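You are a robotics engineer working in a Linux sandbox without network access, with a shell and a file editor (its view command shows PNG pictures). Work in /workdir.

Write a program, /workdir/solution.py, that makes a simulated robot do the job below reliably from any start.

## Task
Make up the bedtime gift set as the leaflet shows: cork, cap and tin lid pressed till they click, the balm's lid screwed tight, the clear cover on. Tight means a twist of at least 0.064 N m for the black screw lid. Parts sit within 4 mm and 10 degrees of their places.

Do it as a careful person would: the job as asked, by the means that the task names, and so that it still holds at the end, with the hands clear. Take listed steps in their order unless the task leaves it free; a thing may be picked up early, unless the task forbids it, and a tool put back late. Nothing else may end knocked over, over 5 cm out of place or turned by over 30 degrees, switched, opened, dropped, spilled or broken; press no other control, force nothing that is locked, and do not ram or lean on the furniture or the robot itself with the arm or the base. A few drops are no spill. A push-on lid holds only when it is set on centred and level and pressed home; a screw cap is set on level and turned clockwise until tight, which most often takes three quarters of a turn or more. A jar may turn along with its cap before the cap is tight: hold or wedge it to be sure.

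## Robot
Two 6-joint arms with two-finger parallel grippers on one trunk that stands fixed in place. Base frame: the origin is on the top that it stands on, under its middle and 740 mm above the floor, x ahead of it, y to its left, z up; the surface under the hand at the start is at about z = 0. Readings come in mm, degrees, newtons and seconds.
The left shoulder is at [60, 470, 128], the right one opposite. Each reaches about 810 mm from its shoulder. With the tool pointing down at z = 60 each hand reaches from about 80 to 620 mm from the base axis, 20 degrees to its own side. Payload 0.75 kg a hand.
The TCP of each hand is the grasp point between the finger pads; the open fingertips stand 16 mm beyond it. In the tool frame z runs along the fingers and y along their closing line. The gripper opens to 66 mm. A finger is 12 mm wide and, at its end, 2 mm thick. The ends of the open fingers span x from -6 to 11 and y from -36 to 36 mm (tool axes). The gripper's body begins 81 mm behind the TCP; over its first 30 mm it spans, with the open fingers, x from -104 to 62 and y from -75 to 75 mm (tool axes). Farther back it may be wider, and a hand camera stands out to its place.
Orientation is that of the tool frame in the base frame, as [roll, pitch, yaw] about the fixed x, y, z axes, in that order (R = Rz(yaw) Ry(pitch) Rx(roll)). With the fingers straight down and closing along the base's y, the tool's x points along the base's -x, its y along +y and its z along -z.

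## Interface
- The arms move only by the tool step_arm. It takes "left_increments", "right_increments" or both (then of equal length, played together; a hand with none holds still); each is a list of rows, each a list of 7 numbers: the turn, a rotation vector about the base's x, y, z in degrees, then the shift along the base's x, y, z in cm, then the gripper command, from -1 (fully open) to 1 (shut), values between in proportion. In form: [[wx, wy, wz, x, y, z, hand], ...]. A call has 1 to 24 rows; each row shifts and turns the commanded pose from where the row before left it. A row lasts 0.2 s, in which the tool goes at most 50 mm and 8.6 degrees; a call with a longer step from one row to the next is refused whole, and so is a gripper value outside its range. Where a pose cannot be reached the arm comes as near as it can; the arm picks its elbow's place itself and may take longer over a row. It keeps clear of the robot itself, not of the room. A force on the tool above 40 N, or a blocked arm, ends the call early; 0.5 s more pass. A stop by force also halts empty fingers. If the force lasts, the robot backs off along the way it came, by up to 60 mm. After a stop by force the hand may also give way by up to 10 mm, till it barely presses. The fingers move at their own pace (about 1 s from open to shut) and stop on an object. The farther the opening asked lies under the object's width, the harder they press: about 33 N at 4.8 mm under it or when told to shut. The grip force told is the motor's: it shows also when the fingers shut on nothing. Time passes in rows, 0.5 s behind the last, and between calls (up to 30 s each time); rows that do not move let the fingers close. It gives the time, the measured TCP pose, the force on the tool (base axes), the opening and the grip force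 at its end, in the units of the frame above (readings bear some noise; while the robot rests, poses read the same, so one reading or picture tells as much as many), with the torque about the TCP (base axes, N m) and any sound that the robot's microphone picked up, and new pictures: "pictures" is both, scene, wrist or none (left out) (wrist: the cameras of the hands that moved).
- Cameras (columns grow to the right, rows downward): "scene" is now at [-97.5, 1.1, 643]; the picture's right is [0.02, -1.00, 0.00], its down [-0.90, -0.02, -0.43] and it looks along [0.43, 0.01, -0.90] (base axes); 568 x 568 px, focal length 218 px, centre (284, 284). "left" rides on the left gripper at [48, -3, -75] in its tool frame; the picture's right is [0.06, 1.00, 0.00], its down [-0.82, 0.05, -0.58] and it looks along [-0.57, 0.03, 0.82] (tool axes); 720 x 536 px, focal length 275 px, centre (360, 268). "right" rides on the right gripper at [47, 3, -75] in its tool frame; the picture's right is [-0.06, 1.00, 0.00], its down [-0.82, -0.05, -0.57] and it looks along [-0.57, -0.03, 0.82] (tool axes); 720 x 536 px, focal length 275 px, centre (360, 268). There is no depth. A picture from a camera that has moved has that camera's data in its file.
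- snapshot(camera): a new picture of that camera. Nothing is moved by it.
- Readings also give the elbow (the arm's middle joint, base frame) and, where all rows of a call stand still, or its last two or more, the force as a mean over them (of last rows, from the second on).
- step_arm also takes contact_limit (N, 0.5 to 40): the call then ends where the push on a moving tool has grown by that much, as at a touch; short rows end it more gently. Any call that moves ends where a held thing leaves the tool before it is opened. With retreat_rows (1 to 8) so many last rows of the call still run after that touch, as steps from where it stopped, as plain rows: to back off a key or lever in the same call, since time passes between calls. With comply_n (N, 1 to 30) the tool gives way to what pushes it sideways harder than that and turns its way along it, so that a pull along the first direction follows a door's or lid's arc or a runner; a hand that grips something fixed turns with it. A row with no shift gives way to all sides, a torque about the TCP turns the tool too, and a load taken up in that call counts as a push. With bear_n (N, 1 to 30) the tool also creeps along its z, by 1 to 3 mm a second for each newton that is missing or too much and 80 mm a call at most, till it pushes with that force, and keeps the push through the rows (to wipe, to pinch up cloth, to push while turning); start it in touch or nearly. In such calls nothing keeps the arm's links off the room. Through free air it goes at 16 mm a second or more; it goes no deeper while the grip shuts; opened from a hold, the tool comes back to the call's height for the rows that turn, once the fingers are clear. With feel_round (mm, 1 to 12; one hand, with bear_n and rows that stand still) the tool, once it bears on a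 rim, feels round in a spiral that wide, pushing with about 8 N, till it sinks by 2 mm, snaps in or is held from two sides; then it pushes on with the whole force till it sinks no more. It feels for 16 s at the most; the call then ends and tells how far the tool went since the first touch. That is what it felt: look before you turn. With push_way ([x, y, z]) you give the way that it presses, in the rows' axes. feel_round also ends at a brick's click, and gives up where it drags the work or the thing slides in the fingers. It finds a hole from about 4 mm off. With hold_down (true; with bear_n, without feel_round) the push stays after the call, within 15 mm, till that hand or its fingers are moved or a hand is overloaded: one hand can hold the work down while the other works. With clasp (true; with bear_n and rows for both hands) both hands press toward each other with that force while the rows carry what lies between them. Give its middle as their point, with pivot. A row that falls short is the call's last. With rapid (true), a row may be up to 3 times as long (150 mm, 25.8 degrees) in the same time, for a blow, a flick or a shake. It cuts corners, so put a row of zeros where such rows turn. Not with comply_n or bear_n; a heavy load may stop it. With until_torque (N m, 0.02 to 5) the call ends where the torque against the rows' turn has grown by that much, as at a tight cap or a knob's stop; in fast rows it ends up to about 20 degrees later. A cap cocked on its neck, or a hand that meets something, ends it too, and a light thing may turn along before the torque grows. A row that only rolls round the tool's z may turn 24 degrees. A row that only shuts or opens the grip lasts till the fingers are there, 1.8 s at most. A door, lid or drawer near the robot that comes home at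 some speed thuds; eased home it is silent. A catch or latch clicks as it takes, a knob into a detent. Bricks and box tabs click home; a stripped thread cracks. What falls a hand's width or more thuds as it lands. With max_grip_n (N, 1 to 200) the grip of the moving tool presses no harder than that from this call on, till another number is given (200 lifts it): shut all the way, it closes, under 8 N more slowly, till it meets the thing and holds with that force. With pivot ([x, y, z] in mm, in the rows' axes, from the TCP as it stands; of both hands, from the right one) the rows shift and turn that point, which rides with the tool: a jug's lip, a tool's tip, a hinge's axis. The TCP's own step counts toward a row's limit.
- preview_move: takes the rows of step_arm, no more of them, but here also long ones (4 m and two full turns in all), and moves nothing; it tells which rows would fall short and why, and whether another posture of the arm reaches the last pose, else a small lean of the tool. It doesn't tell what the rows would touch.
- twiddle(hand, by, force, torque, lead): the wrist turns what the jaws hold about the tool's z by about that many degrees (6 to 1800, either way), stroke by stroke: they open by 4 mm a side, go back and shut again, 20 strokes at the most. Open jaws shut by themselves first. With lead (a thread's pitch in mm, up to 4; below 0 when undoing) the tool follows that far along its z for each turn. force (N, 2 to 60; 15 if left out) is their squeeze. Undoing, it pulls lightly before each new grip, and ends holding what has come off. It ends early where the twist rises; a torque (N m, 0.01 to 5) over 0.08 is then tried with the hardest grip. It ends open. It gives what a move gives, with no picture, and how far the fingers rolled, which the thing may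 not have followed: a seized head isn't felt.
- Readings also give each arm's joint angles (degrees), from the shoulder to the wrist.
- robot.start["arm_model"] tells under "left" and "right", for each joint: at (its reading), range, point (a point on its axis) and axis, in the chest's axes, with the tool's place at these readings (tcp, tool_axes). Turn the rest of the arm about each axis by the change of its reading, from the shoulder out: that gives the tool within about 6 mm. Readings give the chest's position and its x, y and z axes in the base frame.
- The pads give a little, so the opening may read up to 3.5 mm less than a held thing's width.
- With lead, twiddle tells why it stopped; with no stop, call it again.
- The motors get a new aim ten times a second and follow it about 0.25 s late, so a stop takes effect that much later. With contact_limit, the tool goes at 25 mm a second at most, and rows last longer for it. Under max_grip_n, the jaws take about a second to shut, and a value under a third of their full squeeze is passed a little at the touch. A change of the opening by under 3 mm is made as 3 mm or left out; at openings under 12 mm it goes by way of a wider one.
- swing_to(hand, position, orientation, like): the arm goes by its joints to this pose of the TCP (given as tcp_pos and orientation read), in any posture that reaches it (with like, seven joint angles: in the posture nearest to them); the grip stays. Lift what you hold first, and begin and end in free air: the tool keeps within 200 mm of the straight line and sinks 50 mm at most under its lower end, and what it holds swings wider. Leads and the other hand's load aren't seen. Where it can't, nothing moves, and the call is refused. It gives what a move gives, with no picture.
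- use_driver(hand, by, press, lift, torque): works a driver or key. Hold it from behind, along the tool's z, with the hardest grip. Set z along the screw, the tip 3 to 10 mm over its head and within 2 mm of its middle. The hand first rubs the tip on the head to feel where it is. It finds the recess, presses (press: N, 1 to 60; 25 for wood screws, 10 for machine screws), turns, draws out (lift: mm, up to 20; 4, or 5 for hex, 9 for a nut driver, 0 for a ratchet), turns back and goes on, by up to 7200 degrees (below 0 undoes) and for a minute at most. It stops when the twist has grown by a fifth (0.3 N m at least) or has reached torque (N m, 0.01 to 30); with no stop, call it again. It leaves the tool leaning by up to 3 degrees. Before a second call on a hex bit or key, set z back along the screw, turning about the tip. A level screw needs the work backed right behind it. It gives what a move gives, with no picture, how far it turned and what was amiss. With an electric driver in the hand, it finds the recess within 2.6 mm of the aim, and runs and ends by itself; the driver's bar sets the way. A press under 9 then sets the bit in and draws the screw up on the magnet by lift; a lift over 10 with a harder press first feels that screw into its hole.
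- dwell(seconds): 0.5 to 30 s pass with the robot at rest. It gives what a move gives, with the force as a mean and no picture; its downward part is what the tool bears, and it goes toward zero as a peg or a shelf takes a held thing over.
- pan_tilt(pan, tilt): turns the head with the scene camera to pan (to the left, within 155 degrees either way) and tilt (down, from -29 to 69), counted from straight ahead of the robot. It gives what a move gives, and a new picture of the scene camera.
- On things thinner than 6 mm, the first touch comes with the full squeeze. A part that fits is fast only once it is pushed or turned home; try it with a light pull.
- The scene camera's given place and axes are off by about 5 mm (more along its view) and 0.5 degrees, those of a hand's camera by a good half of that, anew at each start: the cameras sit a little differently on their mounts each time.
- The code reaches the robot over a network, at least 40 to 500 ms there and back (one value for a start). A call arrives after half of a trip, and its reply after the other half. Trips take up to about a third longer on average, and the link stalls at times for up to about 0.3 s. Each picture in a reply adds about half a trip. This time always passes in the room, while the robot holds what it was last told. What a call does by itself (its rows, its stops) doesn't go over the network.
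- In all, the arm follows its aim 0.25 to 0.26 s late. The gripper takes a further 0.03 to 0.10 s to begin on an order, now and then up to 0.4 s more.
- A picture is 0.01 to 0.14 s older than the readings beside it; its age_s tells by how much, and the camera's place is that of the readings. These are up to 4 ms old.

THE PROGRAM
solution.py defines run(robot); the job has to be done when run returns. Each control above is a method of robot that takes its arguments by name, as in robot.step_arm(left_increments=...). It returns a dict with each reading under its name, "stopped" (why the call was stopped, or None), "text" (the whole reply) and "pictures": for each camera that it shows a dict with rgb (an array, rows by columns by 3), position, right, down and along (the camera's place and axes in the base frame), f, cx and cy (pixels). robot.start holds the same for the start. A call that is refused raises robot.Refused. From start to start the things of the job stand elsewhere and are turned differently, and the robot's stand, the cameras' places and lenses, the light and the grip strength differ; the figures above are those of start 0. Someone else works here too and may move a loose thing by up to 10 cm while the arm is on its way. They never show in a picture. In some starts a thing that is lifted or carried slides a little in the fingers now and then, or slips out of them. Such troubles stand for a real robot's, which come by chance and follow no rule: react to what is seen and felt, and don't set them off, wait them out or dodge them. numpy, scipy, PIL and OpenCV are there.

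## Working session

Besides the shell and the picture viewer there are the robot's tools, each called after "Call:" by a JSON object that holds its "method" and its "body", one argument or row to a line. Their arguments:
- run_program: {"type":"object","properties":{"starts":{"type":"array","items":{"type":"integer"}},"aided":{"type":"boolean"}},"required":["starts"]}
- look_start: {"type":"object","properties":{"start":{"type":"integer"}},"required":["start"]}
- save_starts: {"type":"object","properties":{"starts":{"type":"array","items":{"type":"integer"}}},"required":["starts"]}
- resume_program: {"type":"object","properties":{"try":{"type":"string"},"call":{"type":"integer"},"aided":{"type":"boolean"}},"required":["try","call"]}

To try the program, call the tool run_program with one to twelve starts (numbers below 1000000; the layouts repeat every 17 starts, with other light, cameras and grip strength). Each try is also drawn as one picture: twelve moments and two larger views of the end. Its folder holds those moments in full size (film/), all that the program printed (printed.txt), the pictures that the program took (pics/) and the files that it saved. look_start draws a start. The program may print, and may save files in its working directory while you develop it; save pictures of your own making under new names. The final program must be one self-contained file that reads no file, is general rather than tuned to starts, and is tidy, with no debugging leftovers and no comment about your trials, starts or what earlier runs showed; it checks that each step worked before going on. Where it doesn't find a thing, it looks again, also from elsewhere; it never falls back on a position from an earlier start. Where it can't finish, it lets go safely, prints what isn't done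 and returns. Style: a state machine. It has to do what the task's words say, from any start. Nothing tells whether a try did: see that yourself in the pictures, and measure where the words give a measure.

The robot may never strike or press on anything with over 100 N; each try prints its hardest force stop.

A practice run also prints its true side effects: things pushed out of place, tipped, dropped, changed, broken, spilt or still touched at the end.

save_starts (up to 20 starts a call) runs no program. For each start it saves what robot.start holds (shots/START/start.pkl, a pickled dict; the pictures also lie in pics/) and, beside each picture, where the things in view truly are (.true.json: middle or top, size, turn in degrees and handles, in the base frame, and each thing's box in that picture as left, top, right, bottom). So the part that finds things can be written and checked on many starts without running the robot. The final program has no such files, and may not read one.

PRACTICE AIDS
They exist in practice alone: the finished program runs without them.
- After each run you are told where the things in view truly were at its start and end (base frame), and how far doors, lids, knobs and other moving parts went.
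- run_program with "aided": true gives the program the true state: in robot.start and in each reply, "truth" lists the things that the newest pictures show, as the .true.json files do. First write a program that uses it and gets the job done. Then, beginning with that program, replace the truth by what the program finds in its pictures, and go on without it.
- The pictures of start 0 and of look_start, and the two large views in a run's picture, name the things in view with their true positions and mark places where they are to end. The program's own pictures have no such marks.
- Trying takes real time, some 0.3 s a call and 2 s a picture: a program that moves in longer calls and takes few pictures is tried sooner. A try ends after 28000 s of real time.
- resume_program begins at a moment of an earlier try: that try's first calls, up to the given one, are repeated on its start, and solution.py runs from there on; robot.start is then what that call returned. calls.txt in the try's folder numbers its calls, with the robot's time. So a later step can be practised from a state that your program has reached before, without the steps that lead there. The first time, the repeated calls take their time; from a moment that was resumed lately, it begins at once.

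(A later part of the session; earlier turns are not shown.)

```bash
cd /workdir; cat src/i_job*
```

```text
# ---------------------------------------------------------------- the job

ATTEMPTS = 7  # troubles that one part may bring before the job is given up
TIP = (2.5, 0, 17.06)  # the end of the shut fingers, in the tool frame


class Job:
    """A state machine: each state does one thing, checks it, and names the next state."""

    def __init__(self, robot):
        self.robot = robot
        self.world = World(robot)
        self.to_do = list(FITS)
        self.arm = self.world.arms["left"]
        self.part = self.fit = self.plan = self.home = None
        self.shunned, self.troubles, self.fast = [], 0, False

    def run(self, state="survey"):
        while state:
            trace_state(self, state)  #D
            try:
                state = getattr(self, state)()
            except (Trouble, self.robot.Refused) as trouble:
                print(f"{state}: {trouble}")
                note("TROUBLE", state, trouble)  #D
                self.troubles += 1
                state = "recover" if self.troubles < ATTEMPTS else "finish" if self.troubles < ATTEMPTS + 3 else None
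        print("Not done: " + ", ".join(self.to_do) if self.to_do else "The gift set is made up.")

    # ------------------------------------------------------------ states

    def survey(self):
        world = self.world
        for arm in world.arms.values():
            world.fit(arm.view(), arm.fingers, least=0.7)
        self.glance(self.robot.start, "box", *BOARDS)
        for arm in world.arms.values():
            world.scan(arm.view(), seek=False)
        for arm in world.arms.values():
            self.park(arm)
        for tilt in (60, 45):
            if not world.parts["leaflet"].trust:
                self.glance(self.robot.pan_tilt(pan=0, tilt=tilt), "leaflet", "box", *BOARDS)
        box = world.parts["box"]
        for board in [world.parts[name] for name in reversed(BOARDS) if world.parts[name].trust]:
            arm = self.nearest_idle(board.pose()[:2, 3])
            for spot in around(board, 55):
                self.look_over(arm, spot, 300)
            self.find(box)
            self.look_over(arm, box.pose()[:2, 3], 170)
        for name in FITS:
            self.find(world.parts[name])
        return "choose"

    def choose(self):
        if not self.to_do:
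            return "finish"
        self.part, self.fit = self.world.parts[self.to_do[0]], FITS[self.to_do[0]]
        self.plan, self.shunned, self.troubles, self.fast = None, [], 0, False
        return "approach"

    def approach(self):
        """Hovers over the part, and makes sure that it and its neighbours are where they were."""
        world, part = self.world, self.part
        for _ in range(4):
            self.find(world.parts["box"])
            self.find(part)
            self.plan = self.choose_grip()
            arm = self.arm = self.plan.arm
            self.take_turn(arm)
            arm.opening = self.plan.opening
            expected = part.pose()
            self.travel(arm, raised(expected @ self.plan.hold, self.clearing() + 20))
            there = part in world.scan(arm.view())
            strayed = motion(part.pose(), expected)
            free = world.terrain(part).room(apply(part.pose() @ self.plan.hold, hand_points(arm.opening)))
            if there and free and norm(strayed[:3]) < 15 and norm(strayed[3:]) < 0.2:
                return "grasp"
        raise Trouble(f"the {part.name} is not where it seems to be")

    def grasp(self):
        world, arm, part, fit, plan = self.world, self.arm, self.part, self.fit, self.plan
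        arm.go(raised(part.pose() @ plan.hold, 0.5), 12, look=True)
        if world.fit(arm.view(), part, on_plane(3, 3)) is False:
            part.trust = 0.0
            raise Trouble(f"the {part.name} is not between the fingers")
        for left in range(4, -1, -1):
            error = gap(part.pose() @ plan.hold, arm.pose())
            miss = norm(error[:3] * (1, 1, 1 if fit.closure else 0.5))
            note("grip err", deg6(error), arm.reply[arm.side + "_force"])  #D
            if miss < 1.7 or not left:
                break
            if miss > 9 or (left < 3 and miss > 4):
                raise Trouble(f"the fingers do not get round the {part.name}")
            arm.correct(0.75 * error)
        self.home, middle = part.pose(), shift(*fit.point)
        planned = inv(plan.hold) @ middle
        astray = gap(inv(arm.pose()) @ self.home @ middle, planned) * (1, 0, 1, 0, 1, 0)
        arm.set_fingers(0, fit.force)
        note("closed", arm.width, "of", plan.width, "force", arm.squeeze)  #D
        if not self.gripping():
            raise Trouble(f"the fingers have missed the {part.name}")
        world.belief.put(part, arm.hand, nudge(planned, astray) @ inv(middle), doubt(0, 0))
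        world.belief.loosen(part, self.in_fingers(0.9, 2.5 if self.large() else 0.4))
        arm.load, arm.sounds = part, ""
        arm.go(raised(arm.pose(), 25), 8, look=True)
        self.check_load(arm.view())
        note("in hand vs plan", deg6(motion(inv(part.value), plan.hold)), "width", arm.width)  #D
        return "carry"

    def carry(self):
        world, arm, box = self.world, self.arm, self.world.parts["box"]
        for _ in range(3):
            self.find(box)
            self.take_turn(arm)
            self.travel(arm, within_reach(arm, self.hand_for(self.fit.entry + 32)))
            view = arm.view()
            self.check_load(view)
            if self.check_host(view, on_plane(5, 2.5)):
                return "insert"
            box.trust = 0.0
        raise Trouble("the box is not where it seems to be")

    def insert(self):
        arm, entry = self.arm, self.fit.entry
        for attempt in range(5):
            self.line_up()
            for depth, wiggle in ((self.height() - entry + 5, 0), (6, self.shake() / 2), (9, self.shake())):
                if self.height() > entry - 3:
                    arm.sink(self.part.pose()[:3, 3], depth, wiggle)
                    note("sunk", depth, deg6(self.offset()), arm.reply[arm.side + "_force"])  #D
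            for beyond in (3,) if self.fit.closure else (3, 8):
                height = self.height()
                if 1.2 < height < entry - 3:
                    if self.fit.closure:
                        arm.sink(self.part.pose()[:3, 3], height + beyond, look=True)
                    else:
                        heights = np.linspace(height, -beyond, 2 + int(height / 2.5))[1:]
                        arm.follow([self.hand_for(h) for h in heights], look=True, free=False)
                    note("down", deg6(self.offset()), arm.reply[arm.side + "_force"])  #D
            view = arm.view()
            self.check_load(view)
            self.check_host(view, on_plane(2, 1))
            note("seen", deg6(self.offset()), "entry", entry, self.robot.told(self.part.name))  #D
            if self.seated(3):
                return "screw" if self.fit.closure == "screw" else "release"
        raise Trouble(f"the {self.part.name} does not go into its place")

    def screw(self):
        arm = self.arm
        for _ in range(3):
            arm.read(self.robot.twiddle(hand=arm.side, by=720, force=20, torque=0.1, lead=2))
            arm.let_drift()
            note("TWIDDLE", arm.reply["text"][:700].replace("\n", " | "), deg6(self.offset()))  #D
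            self.fast = "tight" in arm.reply["text"] or "rose" in arm.reply["text"]
            if self.fast:
                break
        return "release"

    def release(self):
        world, arm, part = self.world, self.arm, self.part
        self.let_go()
        world.belief.put(part, world.parts[self.fit.host], self.fit.place @ turn("z", self.plan.spin),
                         doubt((0.6, 0.6, 0.8 + bool(self.fit.closure)), (1, 1, 1.5 * bool(part.shape.period))))
        world.belief.loosen(world.parts["box"], on_plane(3, 2.5) if self.large() else on_plane(1, 0.5))
        return "inspect"

    def inspect(self):
        world, arm, part = self.world, self.arm, self.part
        self.travel(arm, within_reach(arm, raised(part.pose() @ self.plan.hold, self.clearing())))
        view = arm.view()
        self.check_host(view, on_plane(3, 1.5), least=0.55)
        there = world.fit(view, part, doubt((3, 3, 9), (6, 7, 3 * bool(part.shape.period))))
        note("RESULT", part.name, there, deg6(self.offset()), self.robot.told(part.name), "box", self.robot.told("box"))  #D
        self.fast = self.fast or "snap" in arm.sounds
        if there is False or not self.seated():
            world.belief.hand_over(part, None)
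            part.trust *= bool(there)
            raise Trouble(f"the {part.name} does not sit in its place")
        if self.fit.closure == "press" and not self.fast:
            return "press"
        self.to_do.pop(0)
        return "choose"

    def press(self):
        """Presses a lid home with the ends of the shut fingers."""
        world, arm, part = self.world, self.arm, self.part
        facing = frame(arm.pose()[:3, :3]) @ shift(*-np.array(TIP))

        def top():
            return apply(part.pose(), (0, 0, part.shape.height))

        arm.set_fingers(0)
        arm.go(shift(*top() + (0, 0, 7)) @ facing, 8, shake=3)
        for _ in range(4):
            error = gap(shift(*top() + (0, 0, 5)) @ facing, arm.pose())
            note("tip err", deg6(error))  #D
            if norm(error[:2]) < 1.5:
                break
            arm.correct(error)
        arm.sink(top(), apply(arm.pose(), TIP)[2] - top()[2] + 4)
        touching = arm.q
        note("touch", apply(arm.pose(), TIP) - top(), arm.reply[arm.side + "_force"])  #D
        try:
            for force in (3, 5.5, 8, 10, 12, 14, 16, 19):
                if "snap" not in arm.sounds:
                    arm.bear(touching, apply(arm.pose(), TIP), force)
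                    note("press", force, apply(arm.pose(), TIP) - top(), arm.reply[arm.side + "_force"], self.robot.told(part.name))  #D
        except Trouble:
            pass
        arm.bear(touching, top(), 0)
        world.belief.loosen(part, doubt((0.5, 0.5, 2), (1, 1, 0)))
        world.belief.loosen(world.parts["box"], on_plane(1, 0.5))
        arm.go(raised(arm.pose(), 15), 8)
        arm.opening = self.plan.opening
        if "snap" not in arm.sounds:
            raise Trouble(f"the {part.name} has not clicked")
        return "inspect"

    def recover(self):
        world, arm, part = self.world, self.arm, self.part
        if not part:
            return "survey"
        arm.play([], 1)
        if arm.load and not self.gripping():
            if norm(self.offset()[:2]) < 25:
                return "release"
            world.stand(part, upright(*part.pose()[:2, 3], 0))
            part.trust, part.looks, arm.load = 0.0, part.shape, None
        if arm.load and self.troubles % 2:
            return "carry"
        if arm.load:
            self.put_back()
        elif self.plan:
            arm.set_fingers(max(arm.width, self.plan.opening))
        if part.parent:
            return "inspect"
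        self.shunned += [self.plan] if self.plan else []
        return "approach"

    def finish(self):
        if self.arm.load:
            self.put_back()
        for arm in self.world.arms.values():
            self.park(arm)
        return None

    # ------------------------------------------------------------ looking

    def glance(self, reply, *names):
        """Seeks large things in a picture of the scene camera."""
        world = self.world
        view = world.scene(reply)
        for part in [world.parts[name] for name in names if not world.parts[name].trust]:
            world.search(view, [part])
            if part.trust:
                world.belief.loosen(part, on_plane(3, 1.5))
                part.trust = FOUND

    def nearest_idle(self, spot):
        idle = [arm for arm in self.world.arms.values() if not arm.load]
        return min(idle, key=lambda arm: norm(arm.chain.shoulder[:2] - spot))

    def look_over(self, arm, spot, height):
        self.take_turn(arm)
        arm.opening = WIDEST
        self.travel(arm, overlook(arm, spot, height))
        view = arm.view()
        self.world.fit(view, arm.fingers, least=0.7)
        self.world.scan(view)

    def find(self, part):
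        """Looks from ever farther afield until the part shows."""
        last = around(part, 0) + around(part, 70) if part.value is not None else []
        places = [spot for other in self.world.present() if other.name in FLATS for spot in around(other, 80)]
        table = [np.array((x, y)) for y in (450, 150, -150, -450) for x in (200, 400)]
        for spot in last + places + table:
            if part.trust:
                return
            self.look_over(self.nearest_idle(spot), spot, 240)
        if not part.trust:
            self.troubles += 3
            raise Trouble(f"the {part.name} is not to be seen")

    def check_host(self, view, wider, least=0.45):
        """Updates the box and what bears the part in it; tells whether the box is there."""
        world, host = self.world, self.world.parts[self.fit.host]
        there = world.fit(view, world.parts["box"], wider, least=least, slack=0.3 if host.parent else 0.1)
        for part in (world.parts["foam"], host if host.name not in FLATS else None):
            if part and part.parent and part is not self.part:
                world.belief.loosen(part, on_plane(0.3, 0.15 * bool(part.shape.period)))
                world.fit(view, part)
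        return there is not False

    def check_load(self, view):
        """Updates where the part sits in the fingers."""
        world, part = self.world, self.part
        if not self.gripping():
            raise Trouble(f"the {part.name} has slipped out")
        scale = self.arm.width / self.plan.width
        if self.fit.soft and self.large():
            world.belief.loosen(part, self.in_fingers(2.5, 4))
            world.fit_squash(view, part, shift(*self.fit.point), scale)
        elif self.fit.soft:
            part.looks = part.shape.squashed(inv(part.value), scale)
        world.belief.loosen(part, self.in_fingers(0.15, 0.2 if self.large() else 0.03))
        world.fit(view, part, self.in_fingers(3.5, 4 if self.large() else 0), self.in_fingers(7, 14))

    # ------------------------------------------------------------ moving

    def travel(self, arm, goal, look=True):
        arm.follow(route(self.world, arm, goal), look)
        if arm.adrift:
            arm.anchor()

    def parking(self, arm):
        x, y, _ = arm.chain.shoulder
        return overlook(arm, (x + 270, y - 70 * np.sign(y)), 260)

    def park(self, arm):
        if norm(arm.pose()[:3, 3] - self.parking(arm)[:3, 3]) > 40 or arm.adrift:
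            self.travel(arm, self.parking(arm), look=False)

    def take_turn(self, arm):
        """Gets the other arm out of this one's way."""
        for other in self.world.arms.values():
            if other is not arm:
                self.park(other)

    def choose_grip(self):
        where = self.part.pose()[:3, 3]
        for arm in sorted(self.world.arms.values(), key=lambda a: norm(a.chain.shoulder - where)):
            plan = plan_transfer(self.world, arm, self.part, self.shunned)
            if plan:
                return plan
        raise Trouble(f"no grip on the {self.part.name} leaves room for the hand")

    def line_up(self):
        """Brings the part just over its place, so that the shoulder's arc leads into it."""
        arm, part, entry = self.arm, self.part, self.fit.entry
        watched = self.large() and not self.fit.soft
        allowed = 2.2 if len(self.fit.way) > 1 else 0.55 if watched else 0.8
        if self.height() > entry + 20:
            arm.go(self.hand_for(entry + 14), 7)
        elif self.height() < entry + 8:
            arm.go(raised(arm.pose(), entry + 12 - self.height()), 7)
        arm.go(self.hand_for(entry + 4.5), 4, look=True, shake=self.shake())
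        for attempt in range(9):
            if attempt < 2 or watched:
                view = arm.view()
                self.check_load(view)
                self.check_host(view, on_plane(2, 1))
            error, point = gap(self.target(entry), part.pose()), part.pose()[:3, 3]
            over, arc = -error[2], arm.rates(point)[:3, SHOULDER]
            error[:2] += over * arc[:2] / arc[2]
            error[5] *= bool(part.shape.period)
            note("hover", deg6(error), "over", over)  #D
            astray = norm(error[:2]) + abs(error[5]) * part.shape.radius * 0.7
            if not 1.0 < over < 9 or astray > 3.3 + allowed:
                arm.go(self.hand_for(entry + 11), 4)
                arm.go(self.hand_for(entry + 4.5), 4, look=attempt < 1 or watched, shake=self.shake())
            elif astray > allowed:
                arm.trim(point, error, self.shake(), look=attempt < 1 or watched)
            else:
                return

    def let_go(self):
        arm, part = self.arm, self.part
        self.world.belief.hand_over(part, None)
        part.looks, arm.load = part.shape, None
        arm.set_fingers(self.plan.width + 9)

    def put_back(self):
        """Sets the part down where it was taken from."""
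        arm, part = self.arm, self.part
        self.travel(arm, raised(self.home, 12) @ inv(part.value), look=False)
        arm.go(raised(self.home, -2) @ inv(part.value), 4, free=False)
        self.let_go()
        self.world.belief.put(part, None, self.home, doubt((3, 3, 0.5), (0.3, 0.3, 3)))

    # ------------------------------------------------------------ measures

    def seat(self):
        return self.world.parts[self.fit.host].pose() @ self.fit.place @ turn("z", self.plan.spin)

    def target(self, height):
        """The part's pose when it is so high over its place."""
        return raised(self.seat() @ self.fit.sidestep(height), height)

    def hand_for(self, height):
        return self.target(height) @ inv(self.part.value)

    def offset(self):
        return gap(self.part.pose(), self.seat())

    def height(self):
        return self.offset()[2]

    def seated(self, leeway=0.0):
        """Whether the part is in its place; a lid that is not yet fast may stand proud."""
        offset = self.offset()
        proud = self.fit.entry - 2.5 if self.fit.closure and not self.fast else 3.0
        slant = 2 + leeway if self.large() else 8
        return norm(offset[:2]) < 3.5 + leeway and offset[2] < proud and np.degrees(norm(offset[3:5])) < slant

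    def clearing(self):
        """How far the hand has to rise from its hold to be well clear of the part."""
        return self.part.shape.height - self.fit.point[2] + 32

    def large(self):
        return self.part.shape.radius > 50

    def shake(self):
        return 1.5 if self.large() else 3.0

    def gripping(self):
        arm, width = self.arm, self.plan.width
        return arm.squeeze > 3.5 and (4 if self.fit.soft else width - 6) < arm.width < width + 5

    def in_fingers(self, mm, degrees):
        """The doubt of the held part's pose, if it may have slid and turned so much in the fingers."""
        A = adjoint(inv(self.part.value) @ shift(PAD, 0, self.fit.depth))
        return A @ doubt((mm, 0.6 * mm, mm), (0.6 * degrees, degrees, 0.6 * degrees)) @ A.T


def around(part, apart):
    """The part's middle, or two spots so far before and behind it."""
    return [part.pose()[:2, 3] + (x, 0) for x in sorted({-apart, apart})]
```

```bash
cd /workdir; cat dev/exp4.py dev/trace.py dev/main.py dev/lg.sh; for s in 0 3 5 8 10 16; do echo == $s; grep -E "VARIANT|SCREW" runs/015_start$s/log.txt | cut -c1-200 | head -5; done
```

```text
class Exp(Job):
    def __init__(s, robot):
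        super().__init__(robot)
        s.to_do = ['foam', 'tea caddy', 'balm jar', 'screw lid', 'cover']

    def log(s, tag):
        arm, t = s.arm, s.robot.truth
        lid, box = t.get('black screw lid', {}), t.get('purple gift box base', {})
        note('SCREW', tag, 'q5', np.degrees(arm.q[ROLL]), 'lag', np.degrees(arm.aim - arm.q)[ROLL], 'T', arm.reply[arm.side + '_wrist_torque'], 'Fz', arm.reply[arm.side + '_force'][2],
             'w', arm.width, 'z', s.height(), 'lid', lid.get('centre'), lid.get('yaw'), lid.get('tilt'), lid.get('foot_top_z'), 'box', box.get('yaw'), 'jar', t.get('square balm jar', {}).get('yaw'))

    def screw(s):
        arm = s.arm
        variant = int(abs(s.robot.start['right_tcp_pos'][0] * 10)) % 3
        note('VARIANT', variant)
        s.log('begin')
        sign = np.sign(arm.joints.forward()[1][3:, ROLL] @ arm.pose()[:3, 2])
        if variant == 0:
            grip = arm.pose()
            arm.read(s.robot.twiddle(hand=arm.side, by=720, force=20, torque=0.1, lead=2))
            arm.let_drift(); s.log('twiddled')
            arm.opening = 44
            arm.go(raised(arm.pose(), 30), 10); arm.anchor()
            arm.go(raised(grip, 15), 10); arm.go(grip, 4)
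            for _ in range(3):
                arm.correct(0.75 * gap(grip, arm.pose()))
            arm.set_fingers(0)
            s.log('regrip')
        total, hard = 0, 0
        try:
            while total < 750 and hard < 4:
                if sign * np.degrees(arm.q[ROLL]) > 155:
                    arm.set_fingers(43)
                    aim = arm.aim.copy(); aim[ROLL] -= sign * np.radians(120)
                    back = aim.copy(); back[ROLL] -= sign * np.radians(120)
                    arm.play([aim, back], 1); s.log('back')
                    arm.set_fingers(0); s.log('shut')
                step = 5 if hard else 15
                aim = arm.aim.copy(); aim[ROLL] += sign * np.radians(step); total += step
                arm.play([aim], 1); s.log(total)
                hard += abs(np.degrees(arm.aim - arm.q)[ROLL]) > 1.4
        except Trouble as t:
            note('screw trouble', t)
        aim = arm.aim.copy(); aim[ROLL] = arm.q[ROLL]
        arm.play([aim], 1); s.log('relaxed')
        s.fast = True
        return 'release'


def run(robot):
    Exp(Spy(robot)).run()


# ---------------------------------------------------------------- DEV
import pickle, time
np.set_printoptions(precision=2, suppress=True, linewidth=200, sign=' ')
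DEV = dict(calls=0, t=0, shots={}, n=0)
TRUE = {'box':'purple gift box base','foam':'pink foam insert','salts jar':'bath salts jar','mist bottle':'pillow mist bottle','candle tin':'travel candle tin','purple roll-on':'purple roll-on oil','green roll-on':'green roll-on oil','balm jar':'square balm jar','tea caddy':'teal tea caddy','cork':'cork stopper','spray cap':'white spray cap','tin lid':'copper tin lid','screw lid':'black screw lid','cover':'clear gift cover','goods board':'gift goods board','packaging board':'gift packaging board','leaflet':'gift set leaflet'}


def note(*a):
    f = lambda x: f'{x:.2f}' if isinstance(x, (float, np.floating)) else str(x)
    with open('log.txt', 'a') as o:
        o.write(f"{DEV['calls']:3d} {DEV['t']:5.0f} " + ' '.join(map(f, a)) + '\n')


def deg6(d):
    return np.r_[d[:3], np.degrees(d[3:])]


def trace_state(job, state):
    if state in ('approach', 'carry', 'press', 'screw') and not job.troubles:
        checkpoint(job, state)
    note('STATE', state, job.part and job.part.name)
    if state == 'choose' and not job.part:
        for n, p in job.world.parts.items():
            T = job.robot.pose(n)
            note('  map', n, f'{p.trust:.2f}', None if p.value is None else deg6(gap(p.pose(), T))[[0, 1, 2, 5]] if T is not None else p.pose()[:3, 3])


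def trace_fit(world, view, part, m, extra, good, least):
    if m.seen < .12 or (least > .5 and not good):
        return
    pose = world.belief.guess(part, view.camera)[0]
    note(f"   fit {part.name} {'ok' if good else 'BAD'} s{m.support:.2f} v{m.seen:.2f} u{m.surprise:.0f}", 'wide' if np.any(extra) else '', deg6(motion(m.pose, pose)))
    trace_draw(world, view, part, m.pose, good)


def trace_search(world, view, part, m):
    note(f"   search {part.name} w{weight(m):.2f} s{m.support:.2f} v{m.seen:.2f}", '' if m.pose is None else (view.camera.pose() @ m.pose)[:3, 3]) if weight(m) > .3 else 0
    if weight(m) > .35: trace_draw(world, view, part, m.pose, weight(m) >= .5)


def trace_draw(world, view, part, pose, good):
    if not hasattr(view, 'canvas'):
        view.canvas = cv2.resize((255 * (view.rgb / 255.) ** .75).astype(np.uint8)[..., ::-1], None, fx=2, fy=2, interpolation=cv2.INTER_CUBIC)
        DEV['n'] += 1
        view.file = f"v{DEV['calls']:03d}_{DEV['n'] % 10}.jpg"
    pts = view.lines(part.looks, pose, world.blockers(view, *world.laden(part)[0]))[0]
    for u in view.project(apply(pose, pts)) * 2 + .5:
        cv2.circle(view.canvas, tuple(np.int32(u * 16)), 16, (0, 255, 0) if good else (0, 0, 255), -1, cv2.LINE_AA, 4)
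    cv2.imwrite(view.file, view.canvas, [cv2.IMWRITE_JPEG_QUALITY, 85])


class Spy:
    def __init__(s, robot):
        s.r = robot; s.start = robot.start; s.Refused = robot.Refused; s.truth = {}; s.see(robot.start)

    def see(s, r):
        for t in r.get('truth') or []:
            s.truth[t['name']] = t
        DEV['t'] = r.get('time_s', DEV['t'])

    def __getattr__(s, name):
        f = getattr(s.r, name)
        def g(*a, **k):
            r = f(*a, **k); DEV['calls'] += 1; s.see(r)
            with open('replies.pkl', 'ab') as o:
                pickle.dump((DEV['calls'], name, k, {q: v for q, v in r.items() if q != 'pictures'}), o)
            odd = {q: v for q, v in r.items() if v and not q.startswith(('left_', 'right_', 'chest', 'head', 'left joints', 'right joints')) and q not in ('pictures', 'text', 'truth', 'time_s', 'taken', 'stops so far')}
            if odd:
                note('!!', name, odd)
            return r
        return g

    def told(s, name):
        t = s.truth.get(TRUE[name])
        return t and (t['centre'], t['yaw'], t['tilt'], t['foot_top_z'])

    def pose(s, name):
        t = s.truth.get(TRUE[name])
        return t and upright(*t['centre'][:2], t['foot_top_z'][0], wrap(t['yaw'] + 90, 180)) @ shift(-20.5 * (name == 'leaflet'), 0, 0)


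def checkpoint(job, tag=''):
    arms = list(job.world.arms.values()); keep = [job.world.robot] + [a.reply for a in arms]
    job.world.robot = job.robot = None
    for a in arms:
        a.robot = None; a.reply = {k: v for k, v in a.reply.items() if k != 'pictures'}
    class P(pickle.Pickler):
        def reducer_override(self, o):
            return NotImplemented
        def persistent_id(self, o):
            if isinstance(o, type) and globals().get(o.__name__) is o: return 'class', o.__name__
            for n, sh in SHAPES.items():
                if o is sh: return 'shape', n
    import copyreg, io
    b = io.BytesIO(); P(b, 4).dump((job, DEV['calls']))
    open(f"state{DEV['calls']:03d}.pkl", 'wb').write(b.getvalue())
    job.world.robot = job.robot = keep[0]
    for a, r in zip(arms, keep[1:]):
        a.robot = keep[0]; a.reply = r
    note('CHECKPOINT', tag)


def restore(data, robot):
    import io
    class U(pickle.Unpickler):
        def persistent_load(self, p):
            return globals()[p[1]] if p[0] == 'class' else SHAPES[p[1]] if p[0] == 'shape' else fingers(66)
    job, DEV['calls'] = U(io.BytesIO(data)).load()
    job.world.robot = job.robot = robot
    for a in job.world.arms.values():
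        a.robot = robot
    return job


def run(robot):
    Job(Spy(robot)).run()
#!/bin/bash
# lg.sh run from to [exclude regex]
awk -v a=$2 -v b=$3 '$1>=a && $1<=b' /workdir/runs/$1/log.txt | sed -E "s/\"[a-z]* joints allow a turn about the tool's z of\": \[[-0-9., ]*\],? ?//; s/'stops so far': '[^']*',? ?//; s/\(the readings are from.*//" | grep -v '{}$' | grep -Ev "${4:-XXXX}" | sed -E 's/ +/ /g; s/\[ /[/g; s/ \]/]/g' | cut -c1-${W:-170}
== 0
 81   276 VARIANT 2
 81   276 SCREW begin q5 -7.74 lag -0.38 T [-0.18, 0.09, 0.04] Fz 9.20 w 32.50 z 2.54 lid [270.0, -101.0, 53.0] 112.00 1 [46.0, 60.0] box -83.00 jar -83.00
 82   278 SCREW 15 q5 6.57 lag 0.31 T [-0.19, 0.09, 0.08] Fz 10.90 w 32.50 z 2.26 lid [270.0, -101.0, 53.0] 97.00 1 [46.0, 60.0] box -83.00 jar -83.00
 83   279 SCREW 30 q5 21.86 lag 0.02 T [0.14, 0.05, 0.0] Fz 9.40 w 32.50 z 2.11 lid [270.0, -101.0, 53.0] 82.00 1 [46.0, 60.0] box -83.00 jar -84.00
 84   280 SCREW 45 q5 36.51 lag 0.37 T [0.07, 0.03, 0.03] Fz 8.00 w 32.50 z 2.07 lid [270.0, -101.0, 53.0] 67.00 1 [46.0, 60.0] box -83.00 jar -84.00
== 3
 68   244 VARIANT 1
 68   244 SCREW begin q5 0.23 lag -0.22 T [0.02, 0.07, -0.02] Fz 8.10 w 32.90 z 1.82 lid [259.0, -92.0, 53.0] 109.00 1 [46.0, 60.0] box -71.00 jar -71.00
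 69   246 SCREW 15 q5 14.78 lag 0.23 T [-0.16, 0.15, 0.03] Fz 10.70 w 32.90 z 1.49 lid [259.0, -92.0, 53.0] 94.00 0 [46.0, 60.0] box -71.00 jar -71.00
 70   247 SCREW 30 q5 29.88 lag 0.13 T [0.18, 0.0, 0.06] Fz 6.50 w 32.90 z 1.38 lid [259.0, -92.0, 53.0] 79.00 0 [46.0, 60.0] box -71.00 jar -71.00
 71   248 SCREW 45 q5 44.96 lag 0.05 T [0.27, -0.07, 0.09] Fz 6.70 w 32.90 z 1.22 lid [259.0, -92.0, 53.0] 64.00 1 [46.0, 60.0] box -71.00 jar -71.00
== 5
== 8
 64   251 VARIANT 1
 64   251 SCREW begin q5 -5.58 lag -0.20 T [0.19, 0.02, -0.02] Fz 9.80 w 32.80 z 2.15 lid [215.0, -95.0, 53.0] 166.00 1 [46.0, 60.0] box -75.00 jar -75.00
 65   254 SCREW 15 q5 8.91 lag 0.31 T [-0.19, 0.13, 0.03] Fz 11.30 w 32.80 z 1.76 lid [215.0, -95.0, 53.0] 152.00 0 [46.0, 60.0] box -75.00 jar -75.00
 66   256 SCREW 30 q5 23.74 lag 0.49 T [0.15, 0.11, 0.0] Fz 8.70 w 32.80 z 1.60 lid [215.0, -95.0, 53.0] 137.00 0 [46.0, 60.0] box -75.00 jar -75.00
 67   257 SCREW 45 q5 38.73 lag 0.49 T [0.05, 0.07, 0.05] Fz 10.10 w 32.80 z 1.53 lid [215.0, -94.0, 53.0] 122.00 1 [46.0, 60.0] box -75.00 jar -75.00
== 10
 87   288 VARIANT 0
 87   288 SCREW begin q5 0.15 lag -0.35 T [-0.32, 0.07, 0.01] Fz 11.80 w 32.50 z 2.25 lid [207.0, -13.0, 53.0] 118.00 1 [46.0, 60.0] box -108.00 jar -108.00
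 88   338 SCREW twiddled q5 11.01 lag 0.00 T [-0.23, 0.09, 0.01] Fz 0.30 w 0.00 z 16.04 lid [207.0, -13.0, 52.0] -69.00 0 [45.0, 58.0] box -108.00 jar -108.00
 96   351 SCREW regrip q5 0.34 lag 0.04 T [0.01, -0.09, 0.01] Fz 4.80 w 32.80 z 0.77 lid [208.0, -13.0, 52.0] -68.00 0 [45.0, 58.0] box -108.00 jar -107.00
 97   352 SCREW 15 q5 15.13 lag 0.25 T [0.42, -0.16, 0.07] Fz 0.50 w 32.80 z 0.58 lid [208.0, -13.0, 52.0] -83.00 0 [45.0, 58.0] box -108.00 jar -109.00
== 16
 82   291 VARIANT 2
 82   291 SCREW begin q5 -8.01 lag 0.13 T [0.26, -0.18, 0.0] Fz 7.00 w 32.50 z 3.04 lid [285.0, -90.0, 54.0] 113.00 2 [46.0, 61.0] box -68.00 jar -69.00
 83   293 SCREW 15 q5 7.34 lag -0.21 T [0.22, -0.04, 0.01] Fz 5.40 w 32.50 z 2.83 lid [285.0, -90.0, 53.0] 98.00 2 [46.0, 61.0] box -68.00 jar -69.00
 84   294 SCREW 30 q5 21.94 lag 0.19 T [0.36, -0.27, 0.07] Fz 5.10 w 32.50 z 2.61 lid [285.0, -89.0, 53.0] 83.00 2 [46.0, 60.0] box -68.00 jar -70.00
 85   295 SCREW 45 q5 37.23 lag -0.10 T [0.21, -0.18, 0.05] Fz 5.30 w 32.50 z 2.49 lid [285.0, -89.0, 53.0] 68.00 2 [46.0, 60.0] box -68.00 jar -71.00
```

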